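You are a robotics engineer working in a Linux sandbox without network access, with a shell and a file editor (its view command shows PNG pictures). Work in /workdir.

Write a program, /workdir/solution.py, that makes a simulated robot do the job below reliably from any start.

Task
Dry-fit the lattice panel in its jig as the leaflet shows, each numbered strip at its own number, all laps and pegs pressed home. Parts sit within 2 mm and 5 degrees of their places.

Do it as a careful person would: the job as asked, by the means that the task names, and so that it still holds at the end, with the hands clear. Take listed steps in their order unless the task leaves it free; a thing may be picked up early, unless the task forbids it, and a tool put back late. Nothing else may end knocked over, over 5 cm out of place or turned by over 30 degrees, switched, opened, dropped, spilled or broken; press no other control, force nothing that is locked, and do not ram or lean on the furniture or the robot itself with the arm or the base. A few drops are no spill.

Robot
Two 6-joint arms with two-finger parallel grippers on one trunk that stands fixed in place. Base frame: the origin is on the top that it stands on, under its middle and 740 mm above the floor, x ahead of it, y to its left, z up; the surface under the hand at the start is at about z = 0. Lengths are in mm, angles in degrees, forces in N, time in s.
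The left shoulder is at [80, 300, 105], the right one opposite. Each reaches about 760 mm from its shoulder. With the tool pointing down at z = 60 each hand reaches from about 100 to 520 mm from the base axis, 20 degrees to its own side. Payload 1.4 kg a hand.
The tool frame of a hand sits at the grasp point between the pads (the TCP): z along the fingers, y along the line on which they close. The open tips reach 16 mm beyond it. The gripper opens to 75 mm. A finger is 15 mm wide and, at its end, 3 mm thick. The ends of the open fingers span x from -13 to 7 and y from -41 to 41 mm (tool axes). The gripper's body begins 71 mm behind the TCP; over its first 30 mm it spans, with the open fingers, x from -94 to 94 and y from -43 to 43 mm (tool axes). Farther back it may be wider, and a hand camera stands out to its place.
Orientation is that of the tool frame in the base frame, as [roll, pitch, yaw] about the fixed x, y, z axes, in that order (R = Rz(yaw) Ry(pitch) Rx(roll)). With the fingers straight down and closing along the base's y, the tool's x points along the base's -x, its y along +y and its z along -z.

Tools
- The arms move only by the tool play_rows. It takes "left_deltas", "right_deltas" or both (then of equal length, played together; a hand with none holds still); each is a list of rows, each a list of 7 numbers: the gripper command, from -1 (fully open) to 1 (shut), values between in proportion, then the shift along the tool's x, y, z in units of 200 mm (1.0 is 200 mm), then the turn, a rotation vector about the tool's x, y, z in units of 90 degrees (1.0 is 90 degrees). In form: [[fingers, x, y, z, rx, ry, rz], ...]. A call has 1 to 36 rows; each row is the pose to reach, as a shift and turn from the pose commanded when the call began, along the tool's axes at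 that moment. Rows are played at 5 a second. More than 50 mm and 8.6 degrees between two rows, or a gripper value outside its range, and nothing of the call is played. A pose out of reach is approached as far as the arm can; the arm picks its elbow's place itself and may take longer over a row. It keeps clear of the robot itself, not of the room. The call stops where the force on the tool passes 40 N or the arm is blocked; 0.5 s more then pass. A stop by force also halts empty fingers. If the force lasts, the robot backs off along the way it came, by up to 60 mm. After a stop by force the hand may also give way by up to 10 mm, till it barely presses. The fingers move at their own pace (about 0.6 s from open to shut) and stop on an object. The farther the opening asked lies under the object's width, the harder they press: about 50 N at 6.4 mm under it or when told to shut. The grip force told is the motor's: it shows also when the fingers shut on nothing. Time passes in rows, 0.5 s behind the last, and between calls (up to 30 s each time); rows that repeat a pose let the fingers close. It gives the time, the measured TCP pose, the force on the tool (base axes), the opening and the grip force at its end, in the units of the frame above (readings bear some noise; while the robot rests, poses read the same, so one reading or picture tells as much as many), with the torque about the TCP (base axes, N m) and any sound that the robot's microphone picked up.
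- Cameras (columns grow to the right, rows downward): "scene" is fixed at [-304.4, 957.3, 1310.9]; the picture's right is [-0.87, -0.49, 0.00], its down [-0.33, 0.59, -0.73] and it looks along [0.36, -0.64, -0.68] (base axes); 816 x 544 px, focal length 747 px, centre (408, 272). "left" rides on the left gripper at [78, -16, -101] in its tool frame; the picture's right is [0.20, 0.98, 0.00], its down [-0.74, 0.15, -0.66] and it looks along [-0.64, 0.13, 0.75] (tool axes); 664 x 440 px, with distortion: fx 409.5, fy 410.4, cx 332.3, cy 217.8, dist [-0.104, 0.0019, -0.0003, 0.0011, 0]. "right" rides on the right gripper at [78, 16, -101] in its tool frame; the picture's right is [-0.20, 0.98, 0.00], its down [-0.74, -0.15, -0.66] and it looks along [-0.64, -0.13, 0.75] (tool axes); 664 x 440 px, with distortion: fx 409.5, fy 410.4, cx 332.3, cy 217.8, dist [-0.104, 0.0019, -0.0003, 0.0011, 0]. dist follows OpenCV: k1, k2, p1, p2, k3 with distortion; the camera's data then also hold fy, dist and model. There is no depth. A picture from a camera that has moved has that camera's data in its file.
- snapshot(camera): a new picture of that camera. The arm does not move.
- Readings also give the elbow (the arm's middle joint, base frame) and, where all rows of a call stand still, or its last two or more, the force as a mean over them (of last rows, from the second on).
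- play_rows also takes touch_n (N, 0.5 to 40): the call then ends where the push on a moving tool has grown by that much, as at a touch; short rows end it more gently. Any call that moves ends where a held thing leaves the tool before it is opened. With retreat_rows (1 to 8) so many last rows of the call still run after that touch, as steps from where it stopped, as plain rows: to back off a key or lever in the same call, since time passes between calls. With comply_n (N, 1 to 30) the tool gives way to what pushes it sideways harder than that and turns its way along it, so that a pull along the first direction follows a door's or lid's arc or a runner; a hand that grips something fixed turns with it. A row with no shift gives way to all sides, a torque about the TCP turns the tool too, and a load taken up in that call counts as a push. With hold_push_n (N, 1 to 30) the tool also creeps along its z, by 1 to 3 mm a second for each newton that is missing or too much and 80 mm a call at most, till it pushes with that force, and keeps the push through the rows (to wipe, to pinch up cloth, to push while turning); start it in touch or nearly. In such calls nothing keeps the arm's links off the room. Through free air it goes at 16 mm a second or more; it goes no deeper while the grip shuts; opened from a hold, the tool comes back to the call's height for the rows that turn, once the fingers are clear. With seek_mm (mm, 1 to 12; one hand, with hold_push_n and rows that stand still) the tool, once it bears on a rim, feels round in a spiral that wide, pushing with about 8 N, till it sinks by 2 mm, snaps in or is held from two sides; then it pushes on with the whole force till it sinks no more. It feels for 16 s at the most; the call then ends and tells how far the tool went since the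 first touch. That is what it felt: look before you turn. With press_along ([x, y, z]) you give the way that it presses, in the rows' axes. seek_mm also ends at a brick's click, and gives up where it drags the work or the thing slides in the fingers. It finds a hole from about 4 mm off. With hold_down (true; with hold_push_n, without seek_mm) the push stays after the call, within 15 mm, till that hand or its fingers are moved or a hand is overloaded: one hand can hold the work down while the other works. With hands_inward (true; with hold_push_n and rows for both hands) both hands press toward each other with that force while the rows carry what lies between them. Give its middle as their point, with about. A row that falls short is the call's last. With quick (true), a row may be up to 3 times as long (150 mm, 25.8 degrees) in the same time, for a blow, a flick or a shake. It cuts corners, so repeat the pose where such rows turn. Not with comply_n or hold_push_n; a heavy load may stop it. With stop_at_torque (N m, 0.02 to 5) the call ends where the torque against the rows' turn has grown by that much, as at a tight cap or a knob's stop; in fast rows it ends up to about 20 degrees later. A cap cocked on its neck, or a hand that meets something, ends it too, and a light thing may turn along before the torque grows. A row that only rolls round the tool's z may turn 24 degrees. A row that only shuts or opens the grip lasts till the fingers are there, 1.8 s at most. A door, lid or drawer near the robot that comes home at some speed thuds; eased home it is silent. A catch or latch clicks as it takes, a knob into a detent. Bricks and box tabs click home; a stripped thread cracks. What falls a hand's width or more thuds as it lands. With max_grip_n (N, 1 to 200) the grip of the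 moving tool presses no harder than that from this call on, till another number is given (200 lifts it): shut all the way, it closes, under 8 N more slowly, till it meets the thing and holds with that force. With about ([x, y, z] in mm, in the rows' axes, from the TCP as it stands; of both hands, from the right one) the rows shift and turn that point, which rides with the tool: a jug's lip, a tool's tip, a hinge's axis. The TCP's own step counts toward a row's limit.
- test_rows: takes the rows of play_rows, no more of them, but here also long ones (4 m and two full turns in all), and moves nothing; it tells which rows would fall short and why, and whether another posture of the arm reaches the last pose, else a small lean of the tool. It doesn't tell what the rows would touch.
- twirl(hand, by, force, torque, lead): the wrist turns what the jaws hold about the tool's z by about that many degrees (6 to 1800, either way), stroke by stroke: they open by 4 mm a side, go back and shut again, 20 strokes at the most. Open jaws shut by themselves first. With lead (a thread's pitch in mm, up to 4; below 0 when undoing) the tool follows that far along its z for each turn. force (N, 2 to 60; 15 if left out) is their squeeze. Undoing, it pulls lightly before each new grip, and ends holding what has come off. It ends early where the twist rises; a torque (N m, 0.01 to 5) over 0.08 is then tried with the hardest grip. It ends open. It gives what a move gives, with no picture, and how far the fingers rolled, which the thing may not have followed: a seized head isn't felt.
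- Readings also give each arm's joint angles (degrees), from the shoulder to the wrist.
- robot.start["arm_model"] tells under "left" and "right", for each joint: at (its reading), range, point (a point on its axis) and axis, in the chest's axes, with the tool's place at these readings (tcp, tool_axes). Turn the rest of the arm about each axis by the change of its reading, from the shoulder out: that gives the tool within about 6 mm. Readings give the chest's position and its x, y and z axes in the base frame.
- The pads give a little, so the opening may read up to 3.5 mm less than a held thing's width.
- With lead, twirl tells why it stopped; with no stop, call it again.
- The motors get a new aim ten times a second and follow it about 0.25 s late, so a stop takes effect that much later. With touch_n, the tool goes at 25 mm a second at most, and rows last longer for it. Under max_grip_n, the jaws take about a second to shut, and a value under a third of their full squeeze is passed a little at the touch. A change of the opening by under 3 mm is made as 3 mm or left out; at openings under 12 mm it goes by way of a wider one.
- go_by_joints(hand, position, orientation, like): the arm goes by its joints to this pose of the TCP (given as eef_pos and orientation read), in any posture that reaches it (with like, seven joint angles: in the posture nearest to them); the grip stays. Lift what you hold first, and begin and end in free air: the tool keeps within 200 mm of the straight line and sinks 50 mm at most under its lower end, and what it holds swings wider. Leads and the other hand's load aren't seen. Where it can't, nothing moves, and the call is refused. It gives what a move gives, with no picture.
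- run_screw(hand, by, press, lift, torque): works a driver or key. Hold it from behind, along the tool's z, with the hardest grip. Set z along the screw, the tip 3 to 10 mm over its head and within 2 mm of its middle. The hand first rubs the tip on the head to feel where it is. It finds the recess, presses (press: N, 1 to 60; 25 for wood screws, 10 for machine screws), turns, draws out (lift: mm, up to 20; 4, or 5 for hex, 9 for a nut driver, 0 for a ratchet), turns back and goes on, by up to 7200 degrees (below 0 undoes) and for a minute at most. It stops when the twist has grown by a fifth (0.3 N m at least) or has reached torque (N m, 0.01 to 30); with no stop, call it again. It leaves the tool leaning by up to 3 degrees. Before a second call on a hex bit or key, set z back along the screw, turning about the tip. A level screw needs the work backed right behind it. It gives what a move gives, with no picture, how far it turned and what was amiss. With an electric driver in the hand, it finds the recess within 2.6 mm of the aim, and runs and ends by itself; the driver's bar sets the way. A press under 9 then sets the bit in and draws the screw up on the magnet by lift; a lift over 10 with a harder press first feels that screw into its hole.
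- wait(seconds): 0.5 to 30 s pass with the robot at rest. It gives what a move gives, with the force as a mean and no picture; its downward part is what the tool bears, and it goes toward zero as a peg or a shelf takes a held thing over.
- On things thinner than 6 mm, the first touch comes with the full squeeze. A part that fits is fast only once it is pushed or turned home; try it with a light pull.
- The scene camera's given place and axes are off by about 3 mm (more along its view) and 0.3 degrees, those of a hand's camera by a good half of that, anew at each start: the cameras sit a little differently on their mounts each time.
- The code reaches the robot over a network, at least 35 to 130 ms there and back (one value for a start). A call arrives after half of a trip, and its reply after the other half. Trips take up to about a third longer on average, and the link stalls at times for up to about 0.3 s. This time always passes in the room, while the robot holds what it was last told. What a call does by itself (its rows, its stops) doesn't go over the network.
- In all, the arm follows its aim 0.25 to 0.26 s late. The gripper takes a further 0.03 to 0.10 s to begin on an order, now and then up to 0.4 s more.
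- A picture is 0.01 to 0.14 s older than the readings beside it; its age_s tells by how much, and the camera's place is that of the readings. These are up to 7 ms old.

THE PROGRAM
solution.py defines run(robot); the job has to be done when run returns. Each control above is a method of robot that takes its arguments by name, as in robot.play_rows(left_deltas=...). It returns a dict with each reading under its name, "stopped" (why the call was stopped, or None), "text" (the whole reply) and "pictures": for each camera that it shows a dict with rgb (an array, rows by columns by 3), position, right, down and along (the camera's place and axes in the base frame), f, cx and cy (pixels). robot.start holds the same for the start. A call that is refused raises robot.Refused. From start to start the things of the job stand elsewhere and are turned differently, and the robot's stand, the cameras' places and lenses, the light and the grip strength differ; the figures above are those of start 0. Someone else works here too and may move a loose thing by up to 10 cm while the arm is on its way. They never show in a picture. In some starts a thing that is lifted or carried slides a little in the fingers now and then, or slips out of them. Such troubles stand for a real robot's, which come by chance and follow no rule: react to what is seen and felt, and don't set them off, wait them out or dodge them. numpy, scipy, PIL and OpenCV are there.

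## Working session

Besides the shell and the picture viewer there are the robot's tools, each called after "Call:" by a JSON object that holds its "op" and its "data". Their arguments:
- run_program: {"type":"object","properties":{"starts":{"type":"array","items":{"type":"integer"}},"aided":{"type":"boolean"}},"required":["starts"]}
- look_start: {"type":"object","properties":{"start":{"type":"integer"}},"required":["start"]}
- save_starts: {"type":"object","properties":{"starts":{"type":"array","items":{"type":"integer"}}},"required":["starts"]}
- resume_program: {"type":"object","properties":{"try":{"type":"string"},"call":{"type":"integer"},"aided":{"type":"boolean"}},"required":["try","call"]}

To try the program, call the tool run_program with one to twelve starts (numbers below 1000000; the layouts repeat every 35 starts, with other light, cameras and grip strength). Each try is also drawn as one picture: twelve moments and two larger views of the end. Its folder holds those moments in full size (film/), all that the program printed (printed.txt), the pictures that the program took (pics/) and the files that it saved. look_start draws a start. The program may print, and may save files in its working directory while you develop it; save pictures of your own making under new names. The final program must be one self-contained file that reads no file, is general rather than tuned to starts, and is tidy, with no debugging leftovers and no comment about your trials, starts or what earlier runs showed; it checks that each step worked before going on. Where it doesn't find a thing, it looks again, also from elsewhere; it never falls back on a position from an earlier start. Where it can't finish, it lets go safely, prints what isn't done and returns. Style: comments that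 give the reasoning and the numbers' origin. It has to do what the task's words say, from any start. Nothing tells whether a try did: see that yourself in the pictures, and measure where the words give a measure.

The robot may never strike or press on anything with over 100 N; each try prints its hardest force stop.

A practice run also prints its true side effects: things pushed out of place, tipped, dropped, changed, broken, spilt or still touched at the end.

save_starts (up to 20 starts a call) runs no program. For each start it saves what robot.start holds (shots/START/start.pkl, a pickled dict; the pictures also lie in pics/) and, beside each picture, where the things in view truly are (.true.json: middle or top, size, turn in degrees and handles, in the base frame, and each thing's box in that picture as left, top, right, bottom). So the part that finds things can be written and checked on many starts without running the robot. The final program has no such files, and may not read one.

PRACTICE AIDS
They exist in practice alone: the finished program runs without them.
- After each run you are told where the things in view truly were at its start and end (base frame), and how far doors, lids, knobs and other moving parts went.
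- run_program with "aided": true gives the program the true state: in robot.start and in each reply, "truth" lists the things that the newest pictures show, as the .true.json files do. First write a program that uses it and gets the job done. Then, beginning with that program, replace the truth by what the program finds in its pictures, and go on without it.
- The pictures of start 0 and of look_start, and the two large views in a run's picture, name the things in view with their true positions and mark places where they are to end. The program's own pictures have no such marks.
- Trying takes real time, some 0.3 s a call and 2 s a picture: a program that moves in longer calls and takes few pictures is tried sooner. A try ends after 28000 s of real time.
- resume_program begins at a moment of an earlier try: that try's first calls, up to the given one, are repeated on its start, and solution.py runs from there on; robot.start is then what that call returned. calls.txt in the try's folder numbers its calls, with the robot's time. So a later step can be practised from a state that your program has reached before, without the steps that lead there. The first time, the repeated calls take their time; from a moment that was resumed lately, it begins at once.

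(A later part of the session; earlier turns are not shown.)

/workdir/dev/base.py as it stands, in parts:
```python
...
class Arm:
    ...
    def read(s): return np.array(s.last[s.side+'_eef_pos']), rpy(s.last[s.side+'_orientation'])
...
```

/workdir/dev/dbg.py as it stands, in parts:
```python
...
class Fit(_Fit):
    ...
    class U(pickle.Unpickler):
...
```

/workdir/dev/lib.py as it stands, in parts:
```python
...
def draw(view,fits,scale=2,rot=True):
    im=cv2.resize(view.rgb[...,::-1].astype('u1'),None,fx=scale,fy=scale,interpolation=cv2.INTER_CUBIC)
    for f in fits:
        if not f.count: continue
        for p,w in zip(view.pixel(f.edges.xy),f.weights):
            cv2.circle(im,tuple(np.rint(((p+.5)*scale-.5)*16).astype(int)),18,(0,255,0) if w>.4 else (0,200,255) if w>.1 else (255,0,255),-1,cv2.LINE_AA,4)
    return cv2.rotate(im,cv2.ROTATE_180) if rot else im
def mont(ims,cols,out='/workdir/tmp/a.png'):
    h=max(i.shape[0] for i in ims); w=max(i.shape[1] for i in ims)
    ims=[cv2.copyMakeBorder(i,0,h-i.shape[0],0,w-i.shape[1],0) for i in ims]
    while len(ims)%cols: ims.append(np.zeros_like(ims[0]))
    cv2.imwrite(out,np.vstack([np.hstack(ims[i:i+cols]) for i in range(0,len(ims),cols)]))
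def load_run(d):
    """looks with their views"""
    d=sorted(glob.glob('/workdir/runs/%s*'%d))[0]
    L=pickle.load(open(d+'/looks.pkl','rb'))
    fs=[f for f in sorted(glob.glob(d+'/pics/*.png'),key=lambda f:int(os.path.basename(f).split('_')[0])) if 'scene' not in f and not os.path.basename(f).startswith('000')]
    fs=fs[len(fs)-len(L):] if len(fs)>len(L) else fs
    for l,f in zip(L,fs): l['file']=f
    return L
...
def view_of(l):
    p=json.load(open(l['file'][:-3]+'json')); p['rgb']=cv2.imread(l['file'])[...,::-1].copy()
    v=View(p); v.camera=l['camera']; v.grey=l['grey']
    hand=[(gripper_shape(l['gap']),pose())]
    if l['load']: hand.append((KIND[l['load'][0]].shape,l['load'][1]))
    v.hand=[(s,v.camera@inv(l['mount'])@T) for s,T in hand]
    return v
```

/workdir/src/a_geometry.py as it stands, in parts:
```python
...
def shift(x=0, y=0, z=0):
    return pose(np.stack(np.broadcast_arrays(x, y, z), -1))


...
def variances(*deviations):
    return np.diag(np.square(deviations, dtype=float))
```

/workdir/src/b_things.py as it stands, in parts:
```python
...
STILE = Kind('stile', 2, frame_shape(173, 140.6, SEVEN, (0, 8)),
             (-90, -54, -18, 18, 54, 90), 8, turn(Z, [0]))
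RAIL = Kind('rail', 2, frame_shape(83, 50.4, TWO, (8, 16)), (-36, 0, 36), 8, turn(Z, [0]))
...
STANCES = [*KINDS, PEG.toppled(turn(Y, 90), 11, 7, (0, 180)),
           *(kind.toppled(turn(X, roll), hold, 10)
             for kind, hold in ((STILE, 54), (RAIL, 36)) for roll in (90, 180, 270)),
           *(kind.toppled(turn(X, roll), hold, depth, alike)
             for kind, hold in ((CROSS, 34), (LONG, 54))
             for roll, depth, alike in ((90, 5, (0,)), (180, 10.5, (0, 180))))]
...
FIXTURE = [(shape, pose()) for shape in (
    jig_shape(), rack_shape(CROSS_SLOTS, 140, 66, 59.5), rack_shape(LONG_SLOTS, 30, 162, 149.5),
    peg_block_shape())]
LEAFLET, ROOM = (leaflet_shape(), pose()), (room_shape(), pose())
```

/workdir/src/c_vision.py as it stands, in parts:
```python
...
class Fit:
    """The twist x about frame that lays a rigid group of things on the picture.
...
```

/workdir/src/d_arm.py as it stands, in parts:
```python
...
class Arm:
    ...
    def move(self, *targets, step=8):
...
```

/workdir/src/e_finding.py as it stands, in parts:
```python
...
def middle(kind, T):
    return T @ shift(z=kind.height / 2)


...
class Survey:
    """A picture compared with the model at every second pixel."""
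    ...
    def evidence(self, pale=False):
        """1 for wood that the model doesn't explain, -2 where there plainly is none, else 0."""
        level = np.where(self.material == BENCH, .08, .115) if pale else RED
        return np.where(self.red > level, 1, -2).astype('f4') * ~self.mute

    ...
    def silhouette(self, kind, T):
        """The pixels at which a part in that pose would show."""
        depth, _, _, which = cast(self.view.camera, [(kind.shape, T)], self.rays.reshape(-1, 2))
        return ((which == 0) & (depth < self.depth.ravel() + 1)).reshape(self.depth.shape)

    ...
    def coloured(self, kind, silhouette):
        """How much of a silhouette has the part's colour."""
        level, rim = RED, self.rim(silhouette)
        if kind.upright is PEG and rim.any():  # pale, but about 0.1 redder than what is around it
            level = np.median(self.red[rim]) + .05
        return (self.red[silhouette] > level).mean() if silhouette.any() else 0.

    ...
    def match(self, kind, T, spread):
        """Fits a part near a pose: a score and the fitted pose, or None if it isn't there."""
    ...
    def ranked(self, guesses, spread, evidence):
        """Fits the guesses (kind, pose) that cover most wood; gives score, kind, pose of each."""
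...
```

```bash
cd /workdir && cut -c1-210 runs/029_start22/log.txt | grep -v "^ck" | head -20; echo; grep -v "^ck\|refit" runs/029_start3/log.txt | sed 's/  */ /g' | cut -c1-150; echo; grep -v "^ck\|refit\|gripped\|in hand" runs/029_start2/log.txt | sed 's/  */ /g' | cut -c1-250
```

```text
    27 look right [ 0.41  2.62 -0.22  0.01  0.28 -0.05] 0.44 471
    44 plan 4.23 right True
    47 refit [-3.33  0.86  1.18 -0.02  0.35  0.2 ]
    52 gripped [-0.33 -0.34  0.48  0.17 -0.2   0.12] 31.3 [ 0.  -1.  -0.9]
    54 in hand [-1.11 -0.25  0.02 -0.05  0.21 -0.  ] 0.79 106 | [-1.15 -0.24 -0.   -0.05  0.22 -0.  ] 0.79 106
    57 in hand [-0.13 -0.03 -0.04 -0.03  0.01 -0.  ] 0.72 102 | [-0.14 -0.02 -0.08 -0.03  0.03 -0.  ] 0.72 102
  ! 62 ["right hand out of reach, approached as far as the arm can: row 1 (row 1: the arm would meet the robot's body; short by 3.0 mm and 1.0 degrees)"]
Giving up: the right arm was stopped: at its reach
    67 in hand [ 0.5  -0.19  0.03 -0.04  0.15  0.02] 0.78 105 | [ 0.53 -0.19  0.04 -0.04  0.16  0.02] 0.77 106
    72 down [-0.1  -0.04  0.06  0.1  -0.07  0.08] [ 0.5 -0.3  1. ]
Not done: stile (far), stile (near), rail (right), rail (left), peg (far right), peg (near right), peg (far left), peg (near left), cross strip (1), cross strip (2), cross strip (3), cross strip (4), cross stri
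END calls 77 pics 21 cpu 19

 31 look right [-0.33 -0.8 0.64 0.01 -0.27 -0.2 ] 0.41 455
 76 gripped [-1.43 0.38 -0.36 0.04 0.07 0.38] 5.0 [-0.4 0.6 0.1]
 78 in hand [-1.62 0.01 0.03 0.04 0.08 0.01] 0.46 26 | [-1.4 0.08 0.72 0.02 0.61 0.02] 0.46 26
 83 gripped [ 3.46 0.23 -0.06 -0.04 0.79 0.5 ] 17.0 [ 0.7 0. -0.5]
 86 in hand [ 1.16 0.16 0.37 -0.01 0.33 -0.25] 0.55 43 | [ 1.31 0.06 0.84 -0.03 0.35 -0.23] 0.56 43
 90 in hand [-0.28 0.2 0.63 -0.01 0.15 0.13] 0.65 52 | [0.03 0.01 1.55 0.01 0.04 0.11] 0.7 51
 95 down [-0.35 -0.13 0.28 0.18 0.11 0.41] [0.4 0.8 5. ]
 98 TOPPLED cross strip [-138.62 -494.29 0. 0. 0. -134.59]
 102 FOUND [(12, array([-138.35, -496.35, -0.18, -0.08, -0.03, -133.95]))] 0
 109 gripped [-0.44 -1.32 0.34 0.1 -0.14 0.12] 16.8 [-0.2 -0.6 0.8]
 111 in hand [-0.27 0.07 -0.12 0.02 0.22 -0.27] 0.68 49 | [-0.48 0.12 -0.28 0.01 1.05 -0.14] 0.68 49
 117 gripped [ 3.33 -0.7 -1.31 -0.62 0.68 -0.21] 5.0 [0.7 0. 0.3]
 120 in hand [ 2.49 -0.04 -0.15 -0.02 0.11 -0.09] 0.48 29 | [ 1.77 -0.25 -1.21 0.04 0.5 -0.09] 0.53 28
 123 in hand [ 0.07 -0.05 -0.04 -0.08 0.17 -0. ] 0.73 27 | [ 0.06 -0.06 0.08 -0.08 0.78 -0.03] 0.75 27
 128 down [-0.53 -0.91 -0.08 0.19 0.15 0.31] [ 0.7 -0.4 0.8]
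 131 RIGHTED 3 [-238.38 46.08 -0. 0. 0. 120.31]
 133 FOUND [] 0
 143 gripped [-0.13 1.09 0.66 0.11 0.41 0.03] 31.2 [ 0.4 -0.4 0.6]
 145 in hand [ 0.2 -0.16 0.11 -0.07 0.09 0.22] 0.74 88 | [-1.07 -0.17 0.09 -0.06 0.36 0.16] 0.8 87
 150 gripped [-0.27 0.7 1.08 -0.51 0.22 -0.2 ] 15.6 [-0.3 -0.6 0.9]
 153 in hand [-0.61 0. 0.15 0.08 -0.09 -0.53] 0.57 66 | [-0.73 -0.04 0.37 0.12 0.01 -0.51] 0.57 64
 156 in hand [-0.05 -0.18 -0.22 -0.11 -0.05 0. ] 0.67 77 | [ 0.06 -0.14 -0.44 -0.13 -0.2 -0.01] 0.67 78
 161 down [ 0.49 -0.18 0.45 -0.04 -0.02 0.12] [0.3 0.2 2. ]
 164 TOPPLED stile [-24.66 467.13 -0. 0. 0. 0.12]
 171 FOUND [(6, array([-25.57, 467.22, -0.06, -0.04, -0.07, 0.61]))] 0
 178 gripped [ 0.33 -0.22 -0.46 0.03 0.07 -0.23] 15.6 [ 0.4 -0.8 -0.3]
 180 in hand [ 0.37 0.01 -0.06 0.12 0.16 -0.45] 0.71 79 | [ 0.34 0.01 -0.06 0.12 0.29 -0.43] 0.71 79
 185 gripped [ 0.91 -0.39 1.47 -0.05 0.28 0.29] 31.2 [0. 0.5 0.4]
 188 in hand [ 0.13 -0.12 0.44 -0.11 -0.08 -0.6 ] 0.66 96 | [-1.16 -0.01 0.94 -0.12 -0.23 -0.58] 0.68 89
 191 in hand [-0.32 0.01 0.3 -0.07 0.05 -0.02] 0.69 102 | [-1.52 0.05 0.55 -0.1 -0.17 0.03] 0.75 96
 196 down [-0.43 0.06 -0.57 -0.17 -0.16 -0.28] [ 1. -0.4 2.2]
 199 RIGHTED 0 [-163.92 -451.88 0. 0. 0. 29.72]
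 201 FOUND [] 0
 209 gripped [-0.68 0.12 1.5 -0.04 0.34 0.13] 31.2 [ 0. -0.3 -0.2]
 211 in hand [-0.22 -0.01 -0.09 0.04 -0.17 -0.1 ] 0.7 126 | [-0.17 -0.03 -0.21 0.03 -0.24 -0.09] 0.69 126
 217 gripped [-0.11 2.4 0.04 -0.26 0.1 0.05] 31.0 [-0.3 0.2 0. ]
 220 in hand [ 0.32 0.2 0.37 0.18 -0.11 0.19] 0.63 79 | [-0.54 0.1 0.78 0.13 -0.45 0.11] 0.62 83
 224 in hand [-0.49 -0.2 0.17 0.19 -0.2 0. ] 0.72 85 | [-0.55 -0.21 0.24 0.17 -0.24 -0. ] 0.72 85
 229 down [ 0.94 -0.11 1.02 -0.02 -0.17 -0.02] [0. 0.5 1.3]
 232 TOPPLED rail [-152.27 468.68 -0. 0. 0. 59.98]
 240 FOUND [(10, array([-152.34, 468.66, -0.21, -0.09, -0.01, 60.14]))] 0
 247 gripped [ 0.5 -0.01 1.07 -0.09 0.1 -0.19] 31.0 [0.4 0.1 0.9]
 249 in hand [ 0.45 -0.01 0.09 0. -0.19 -0. ] 0.74 86 | [ 0.43 -0.02 0.13 -0.01 -0.26 -0.01] 0.74 86
 254 gripped [-1.22 0.94 0.2 -0.08 -0.3 0.18] 31.2 [ 0.3 -1.1 0.8]
 257 in hand [-0.81 0.14 -0.24 -0.04 -0.28 0.2 ] 0.61 64 | [-0.89 0.18 -0.34 -0.03 -0.53 0.14] 0.62 64
 261 in hand [-0.61 -0.09 -0.31 -0.05 0.61 -0.28] 0.43 68 | [-0.31 -0.05 -0.66 -0.02 3.63 -0.18] 0.62 63
 266 down [-1.6 -0.44 0.26 -0.21 0.01 0.2 ] [-0.3 0. 0.7]
 269 RIGHTED 1 [ 90.78 -475.6 0. -0. 0. -89.8 ]
 271 FOUND [] 0
Not done: stile (far), stile (near), rail (right), rail (left), peg (far right), peg (near right), peg (far left), peg (near left), cross strip (1), c
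END calls 275 pics 54 cpu 47

 51 plan 1.23 stile right [-18.25 0. 24. 0. 180. 0. ] [ -59.9 -233.92 0.24 0.01 0.21 1.33] -> goal [67. 0. 12. 0. 0. 90.]
 sink 3 0.3,1.4,7.6 v-0.4,0.4,2.0 P1.3,2.1,0.1
 74 plan 1.75 stile right [ 17.75 0. 24. 0. 180. 0. ] [ 62.57 -287.96 0.33 -0.21 -0.58 0.36] -> goal [-67. 0. 12. 0. 0. -90.]
 sink 4 0.5,-0.7,7.7 v0.3,1.4,3.0 ~0.1,-1.1,1.1 P0.9,-0.5,0.4
 101 seating st[ 0.1 -0.1]0.8 st[-0.1 -0. ]0.6
 101 seating
 101 plan 1.15 rail right [ -0.25 0. 24. 0. 180. 0. ] [ 5.75 -399.72 4.08 -0.3 -0.3 27.04] -> goal [ 0. -157. 12. 0. 0. 0.]
Trying again, as the rail is stuck 6 mm over its place.
 sink 12 3.6,-0.0,9.8 v3.6,0.5,9.8 >-1.7,1.9,7.0 t-3.4,0.6,7.3 ~-3.3,-0.9,7.8 ~-2.5,-0.4,7.9 ~-2.5,0.1,8.1 ~-2.9,1.1,7.9 ~-3.0,0.5,7.6 p-2.0,1.1,5.9 ~-3.5,-0.1,6.2 p-2.0,-0.7,6.0
Trying again, as the rail is stuck 6 mm over its place.
 sink 11 3.3,-1.6,10.2 v3.2,-2.1,10.4 >-2.1,1.5,7.1 t-2.7,-0.0,8.5 ~-2.9,0.3,8.9 ~-8.1,-0.1,7.4 ~-10.2,1.9,6.3 ~-8.8,-0.4,5.9 ~-8.7,0.6,6.0 ~-10.9,-0.7,5.8 p-9.9,0.5,5.5
Setback: the rail is stuck 5 mm over its place.
 sink 11 3.5,-1.2,10.9 v3.6,-1.0,10.9 >-1.3,1.0,8.1 t-2.0,-0.9,8.4 ~-12.1,0.4,6.3 ~-10.4,0.9,5.4 ~-8.5,-0.0,5.3 ~-10.1,-0.5,5.4 ~-12.8,-0.5,5.5 ~-9.1,0.3,5.2 p-8.0,0.4,5.3
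 180 down [ 0.56 -0.36 1.07 -0.45 0.05 -0.01] [-0.1 -0.4 3.6]
 183 plan 1.78 rail right [ -0.25 0. 24. 0. 180. 0. ] [-133.21 -264.07 0. 0. -0. -60.01] -> goal [ 0. -157. 12. 0. 0. 0.]
 sink 11 -4.3,-0.9,9.1 v-4.0,-0.7,9.0 >2.1,0.6,6.9 t2.8,-1.3,7.6 ~3.2,-0.6,7.1 ~3.2,0.0,7.1 ~2.6,-0.2,6.5 ~0.0,0.6,5.5 ~3.8,-0.3,3.7 p2.5,0.1,-0.1 P2.4,-0.2,-0.1
 216 drag [ 257.29 -392.24 0.25 0.13 -0.19 -131.15] [ 4.05 -3.73 32.46 6.04 -169.55 -31.74] [-65.11 54.64 0. ]
 sink 6 d3.0,-6.5,-3.3 d4.1,-19.2,-4.5 d4.5,-52.5,-18.8 d5.7,-62.5,-18.8 d7.2,-80.2,-18.6 d8.0,-96.2,-18.6
 311 drag [ 233.22 -372.23 1.95 0.21 -1.13 -131.78] [ 5.95 -2.41 48.35 -1.42 174.39 28.01] [-65.11 54.64 0. ]
 sink 6 d0.7,-5.3,-2.7 d6.3,-61.2,-32.1 d6.6,-65.0,-32.3 d8.8,-81.6,-32.0 d10.3,-100.9,-31.6 d11.1,-120.5,-31.3
 338 drag [ 220.44 -361.17 0.39 -0.01 -0.29 -130.57] [ 10.01 -0.66 32.27 -1.49 178.4 19.1 ] [-79.87 29.07 0. ]
 sink 6 d0.9,-2.4,-2.3 d4.6,-18.3,-3.2 d11.3,-33.6,-3.3 d18.4,-53.9,-2.5 d28.4,-97.1,-17.3 d29.6,-99.8,-17.5
 386 down [ 0.51 0.11 -0.92 0.05 -0.21 -0.13] [-0.7 -0.4 0.7]
 391 plan 2.27 rail left [ -33.68 0. 24.71 -179.32 0. 15.69] [-256.23 257.49 -0. 0. -0. 149.87] -> goal [ 0. 157. 12. 0. 0. 180.]
 sink 5 4.0,-2.3,11.0 v3.5,-2.0,10.8 >-0.3,1.6,7.9 t-3.3,-1.3,0.7 P-0.7,0.1,-0.0
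 427 seating st[ 0.1 -0.4]0.4 st[-0.4 -0.4]0.6 ra[-0.1 0. ]0.4 ra[-0.8 -0.1]0.5
 427 seating
 427 plan 0.98 rail right [ -2.32 0. 24.71 0. 170. 0. ] [ 0. -157. 12. 0. 0. 0.] -> goal [ 0. -157. 12. 0. 0. 0.]
 sink 5 3.9,-1.6,10.4 v3.9,-1.3,10.5 >-1.9,1.9,6.7 t-3.5,1.0,1.9 P-1.5,0.4,0.4
 466 seating st[ 0.2 -0.1]0.4 st[ 0.4 -0.1]0.7 ra[ 0. -0.5]0.2 ra[-0.1 -0.3]0.2
 466 seating
 466 plan 1.21 rail right [ 2.32 0. 24.71 -179.32 0. 15.69] [ 0. 157. 12. 0. -0. 180.] -> goal [ 0. 157. 12. 0. 0. 180.]
Setback: the rail is not where it was.
 473 plan 1.68 rail right [ 0.25 0. 24. -180. 0. 0. ] [ 5.84 157.7 20.41 -4.04 -2.2 179.89] -> goal [ 0. 157. 12. 0. 0. 180.]
Setback: the rail is not where it was.
 479 plan 1.9 rail right [ 4.25 0. 24.92 -177.27 0. 31.26] [ -0.44 157.39 15.8 -3.21 0.96 -179.74] -> goal [ 0. 157. 12. 0. 0. 180.]
 sink 5 3.1,-2.3,10.7 v3.3,-2.5,10.8 >-0.2,1.1,8.7 t-1.5,0.9,1.0 P0.1,0.3,0.7
 515 seating st[-0.8 -0.3]0.7 st[-0. -0.]0.7 ra[-0.2 -0.4]0.1 ra[-0.1 -0.6]0.4
 515 seating
 515 plan 0.99 rail right [ -2.32 0. 24.71 0. 170. 0. ] [ 0. -157. 12. -0. 0. -0.] -> goal [ 0. -157. 12. 0. 0. 0.]
 sink 5 3.9,-0.2,9.8 v3.8,-0.5,9.8 >-2.2,1.8,6.4 t-3.6,-0.1,1.2 P-2.1,0.5,0.9
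 550 seating st[-0.8 0.4]0.7 st[ 0.2 -0.6]0.8 ra[-0.3 1. ]0.6 ra[-0.2 -0.2]0.3
 550 seating
 550 plan 1.21 rail right [ 2.32 0. 24.71 -179.32 0. 15.69] [ 0. 157. 12. 0. -0. 180.] -> goal [ 0. 157. 12. 0. 0. 180.]
Setback: the rail is not where it was.
 558 plan 1.62 rail right [ 0.25 0. 24. -180. 0. 0. ] [ 0.73 157.1 12.12 -0.55 0.19 179.9 ] -> goal [ 0. 157. 12. 0. 0. 180.]
 sink 6 -3.7,-1.8,10.9 v-4.1,-1.4,11.0 >0.7,1.7,7.0 t2.9,-0.5,4.0 ~1.2,1.9,0.4 P-0.9,1.7,0.1
 597 seating st[0.6 0.2]0.4 st[-0.4 0. ]0.4 ra[-0.1 0.2]0.3 ra[-0.3 0.3]0.2
 597 seating
Not done: peg (far right), peg (near right), peg (far left), peg (near left), cross strip (1), cross strip (2), cross strip (3), cross strip (4), cross strip (5), cross strip (6), cross strip (7), long strip (far), long strip (near).
END calls 600 pics 127 cpu 93
```

```bash
cd /workdir && grep -h "tug" runs/02[67]_start*/log.txt | sed 's/  */ /g' | cut -c1-160; cat > tmp/q3.py <<'EOF'
exec(open('/workdir/dev/lib.py').read())
L=load_run(sys.argv[1]); a,b=map(int,sys.argv[2:4])
for l in L:
    if not a<=l['n']<=b: continue
    v=view_of(l); parts=[(STANCES[k],T,f) for k,T,f in l['parts'] if T is not None]
    for k,T,f in parts:
        if f and k in (STILE,RAIL):
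            oth=FIXTURE+[LEAFLET]+[(k2.shape,T2) for k2,T2,_ in parts if T2 is not T]+v.hand
            fit=Fit(v,[(k.shape,T)],oth,T,variances(1.5,2.5,.3,.2,.1,.7))
            if fit.count>40: print(l['n'],l['anchored'],k.name,T[:2,3],fit.x,round(fit.share,2),fit.count)
EOF
python3 tmp/q3.py 029_start2 60 200
```

```text
 160 tug [ 134.69 -488.3 0.11 0. -0.21 -119.79] [ -49.71 -1.48 24.58 -173.79 -21.52 -19.33] 75 [-63. 61.29]
 160 tug [ 315.33 -420.29 0.1 -0.04 -0.01 71.7 ] [ 9.57 -29.19 17.72 -5.16 162.75 -63.53] 0 [-78.94 42.55]
 168 tug [ 310.81 -420.87 -1.84 -0.09 0.01 71.73] [ 2.36 -33.72 17.55 2.41 166.28 -66.85] 0 [-77.12 41.99]
 186 tug [ 255.95 -393.74 0.97 -0.1 0.07 86.22] [ 65.91 4.61 22.96 158.18 49.27 -40.95] 75 [-76.45 42.07]
 344 tug [ 22.03 -506.16 1.41 -0.15 0.44 174.75] [ 5.64 -0.74 24.98 -177.21 -5.61 2.24] 75 [-59.06 65.41]
85 True stile [67.  0.] [-0.03 -0.26 -0.16 -0.24 -0.   -0.06] 0.77 177
101 True stile [-67.   0.] [ 0.14 -0.03 -0.03  0.03  0.02 -0.  ] 0.71 282
101 True stile [67.  0.] [ 0.47 -0.12 -0.04 -0.04  0.01 -0.05] 0.81 268
113 True stile [67.  0.] [ 0.41 -0.21 -0.33 -0.04 -0.03  0.11] 0.71 114
135 True stile [67.  0.] [ 0.25  0.05 -0.26  0.15 -0.02 -0.01] 0.75 74
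155 True stile [67.  0.] [ 0.33  0.17 -0.25  0.15 -0.02 -0.04] 0.56 71
194 True stile [67.  0.] [ 0.07 -0.38 -0.27 -0.14 -0.02 -0.23] 0.65 108
```

```bash
cd /workdir && grep -h "refit\|gripped\|in hand" runs/029_start2/log.txt | sed 's/  */ /g' | cut -c1-150 | awk '$1>100 && $1<200'; cat tmp/v3.py | head -20; python3 tmp/v3.py 029_start2 2 1 113 135 155 194
```

```text
 104 refit [-1.35 -0.56 -0.62 -0.08 0.16 0.2 ]
 109 gripped [ 0.72 0.03 -0.14 0.06 -0.03 0.23] 30.8 [-1.8 0.1 0.7]
 111 in hand [ 0.97 -0.06 -0.65 0.03 0.1 0.02] 0.75 98 | [ 1.59 -0.13 -1.19 -0.04 0.07 -0. ] 0.79 98
 113 in hand [ 0.15 -0.07 -0.04 -0.06 0.11 -0.04] 0.74 73 | [ 0.19 -0.08 -0.08 -0.07 0.11 -0.04] 0.74 73
 135 in hand [ 0.39 -0.09 0.07 -0.05 -0.19 -0.28] 0.33 96 | [ 0.2 0.06 -0.44 -0.09 -4.4 0.01] 0.54 82
 155 in hand [ 0.38 0.05 -0.18 -0.07 0.54 0.02] 0.58 91 | [ 0.47 0.04 -0.24 -0.08 0.62 0. ] 0.59 91
 175 in hand [ 0.09 -0.08 0.12 -0.03 1.02 -0.01] 0.83 91 | [ 0.03 -0.04 0.38 -0.04 1.24 -0.04] 0.85 91
 185 refit [ 0.34 -0.77 1.01 -0.05 -0.08 -0.33]
 190 gripped [ 0.05 0.49 0.72 0.01 0.25 -0.07] 30.8 [0.1 0.6 0.3]
 192 in hand [ 0.3 -0.11 0.07 -0.07 -0.08 -0.08] 0.82 95 | [-0.89 -0.05 0.28 -0.1 -0.57 0.03] 0.83 90
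 194 in hand [-0.03 -0. 0.05 -0.08 0.05 0.02] 0.58 95 | [-1.19 0.05 0.28 -0.1 -0.41 0.13] 0.61 90
exec(open('/workdir/dev/lib.py').read())
L=load_run(sys.argv[1]); ims=[]
want=[int(a) for a in sys.argv[4:]]
for l in L:
    if l['n'] in want:
        im=cv2.imread(l['file']); im=cv2.rotate(im,cv2.ROTATE_180); s=float(sys.argv[3]); im=cv2.resize(im,None,fx=s,fy=s,interpolation=cv2.INTER_CUBIC if s>1 else cv2.INTER_AREA); im=(255*(im/255.)**.75).astype('u1')
        cv2.putText(im,str(l['n']),(4,20),0,.7,(0,255,255),2); ims.append(im)
mont(ims,int(sys.argv[2]))
```

View /workdir/tmp/a.png

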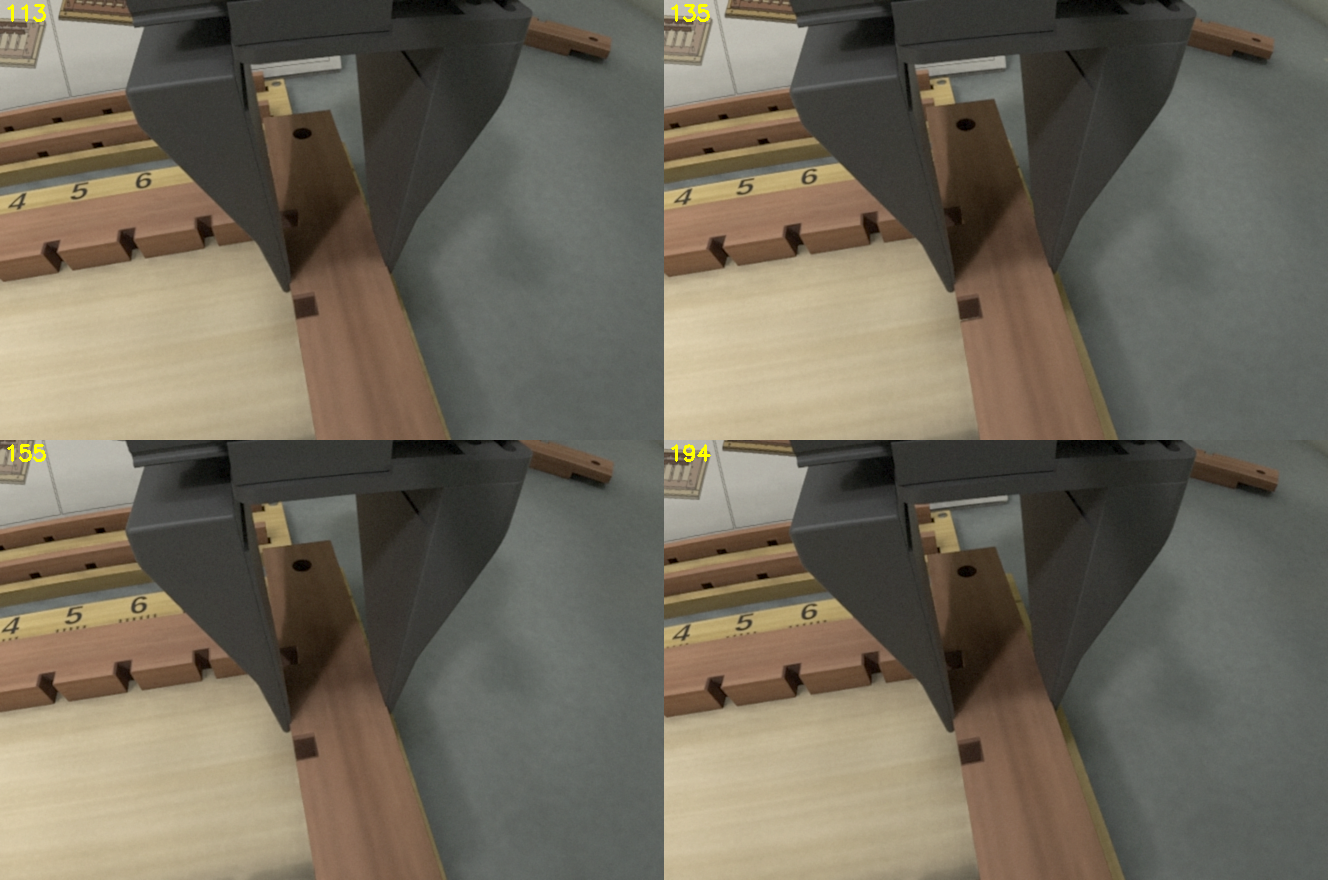

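```bash
cd /workdir && cat > tmp/q4.py <<'EOF'
exec(open('/workdir/dev/lib.py').read())
L=load_run('029_start2'); ims=[]
for l in L:
    if not (466<l['n']<484 or 550<l['n']<563): continue
    v=view_of(l); parts=[(STANCES[k],T,f) for k,T,f in l['parts'] if T is not None]
    for k,T,f in parts:
        if not f and k is RAIL and l['gap']>20:
            s=Survey(v,FIXTURE+[LEAFLET]+[(k2.shape,T2) for k2,T2,_ in parts if T2 is not T])
            fit=Fit(v,[(k.shape,T)],s.things,middle(k,T),variances(2,2,1,.2,.2,1))
            print(l['n'],l['anchored'],T[:3,3],fit.x,round(fit.share,2),fit.count,s.coloured(k,s.silhouette(k,fit.move@T)),s.match(k,T,(2,2,1,.2,.2,1)) and s.match(k,T,(2,2,1,.2,.2,1))[0],
               [(round(a),U[:3,3]) for a,_,U in s.ranked([(k,T@shift(j*36)) for j in range(-3,4)],(2,2,1,.2,.2,1),s.evidence())])
            ims.append(draw(v,[fit],1))
mont(ims[:2],2)
EOF
python3 tmp/q4.py
```

```text
468 True [  0. 157.  12.] [-0.11 -0.58  0.23 -0.02  0.02 -0.17] 0.34 122 0.9926164331692541 None []
476 True [  5.84 157.7   20.41] [ 4.02 -1.04 -0.63  0.02 -0.07 -1.01] 0.18 103 0.9130355515041021 None []
481 True [ -0.44 157.39  15.8 ] [ 2.75 -1.16  0.69  0.01  0.07 -0.95] 0.5 83 0.9702909015886115 16.861987427964888 [(17, array([ -3.16, 158.53,  16.6 ]))]
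552 True [  0. 157.  12.] [ 0.41 -0.58  0.47 -0.02  0.02 -0.26] 0.34 121 0.9929011769101438 None []
561 True [  0.73 157.1   12.12] [ 0.12 -0.16 -0.6  -0.   -0.04  0.04] 0.49 90 0.9903593339176161 17.14955517717826 [(17, array([  0.61, 157.26,  11.52]))]
```

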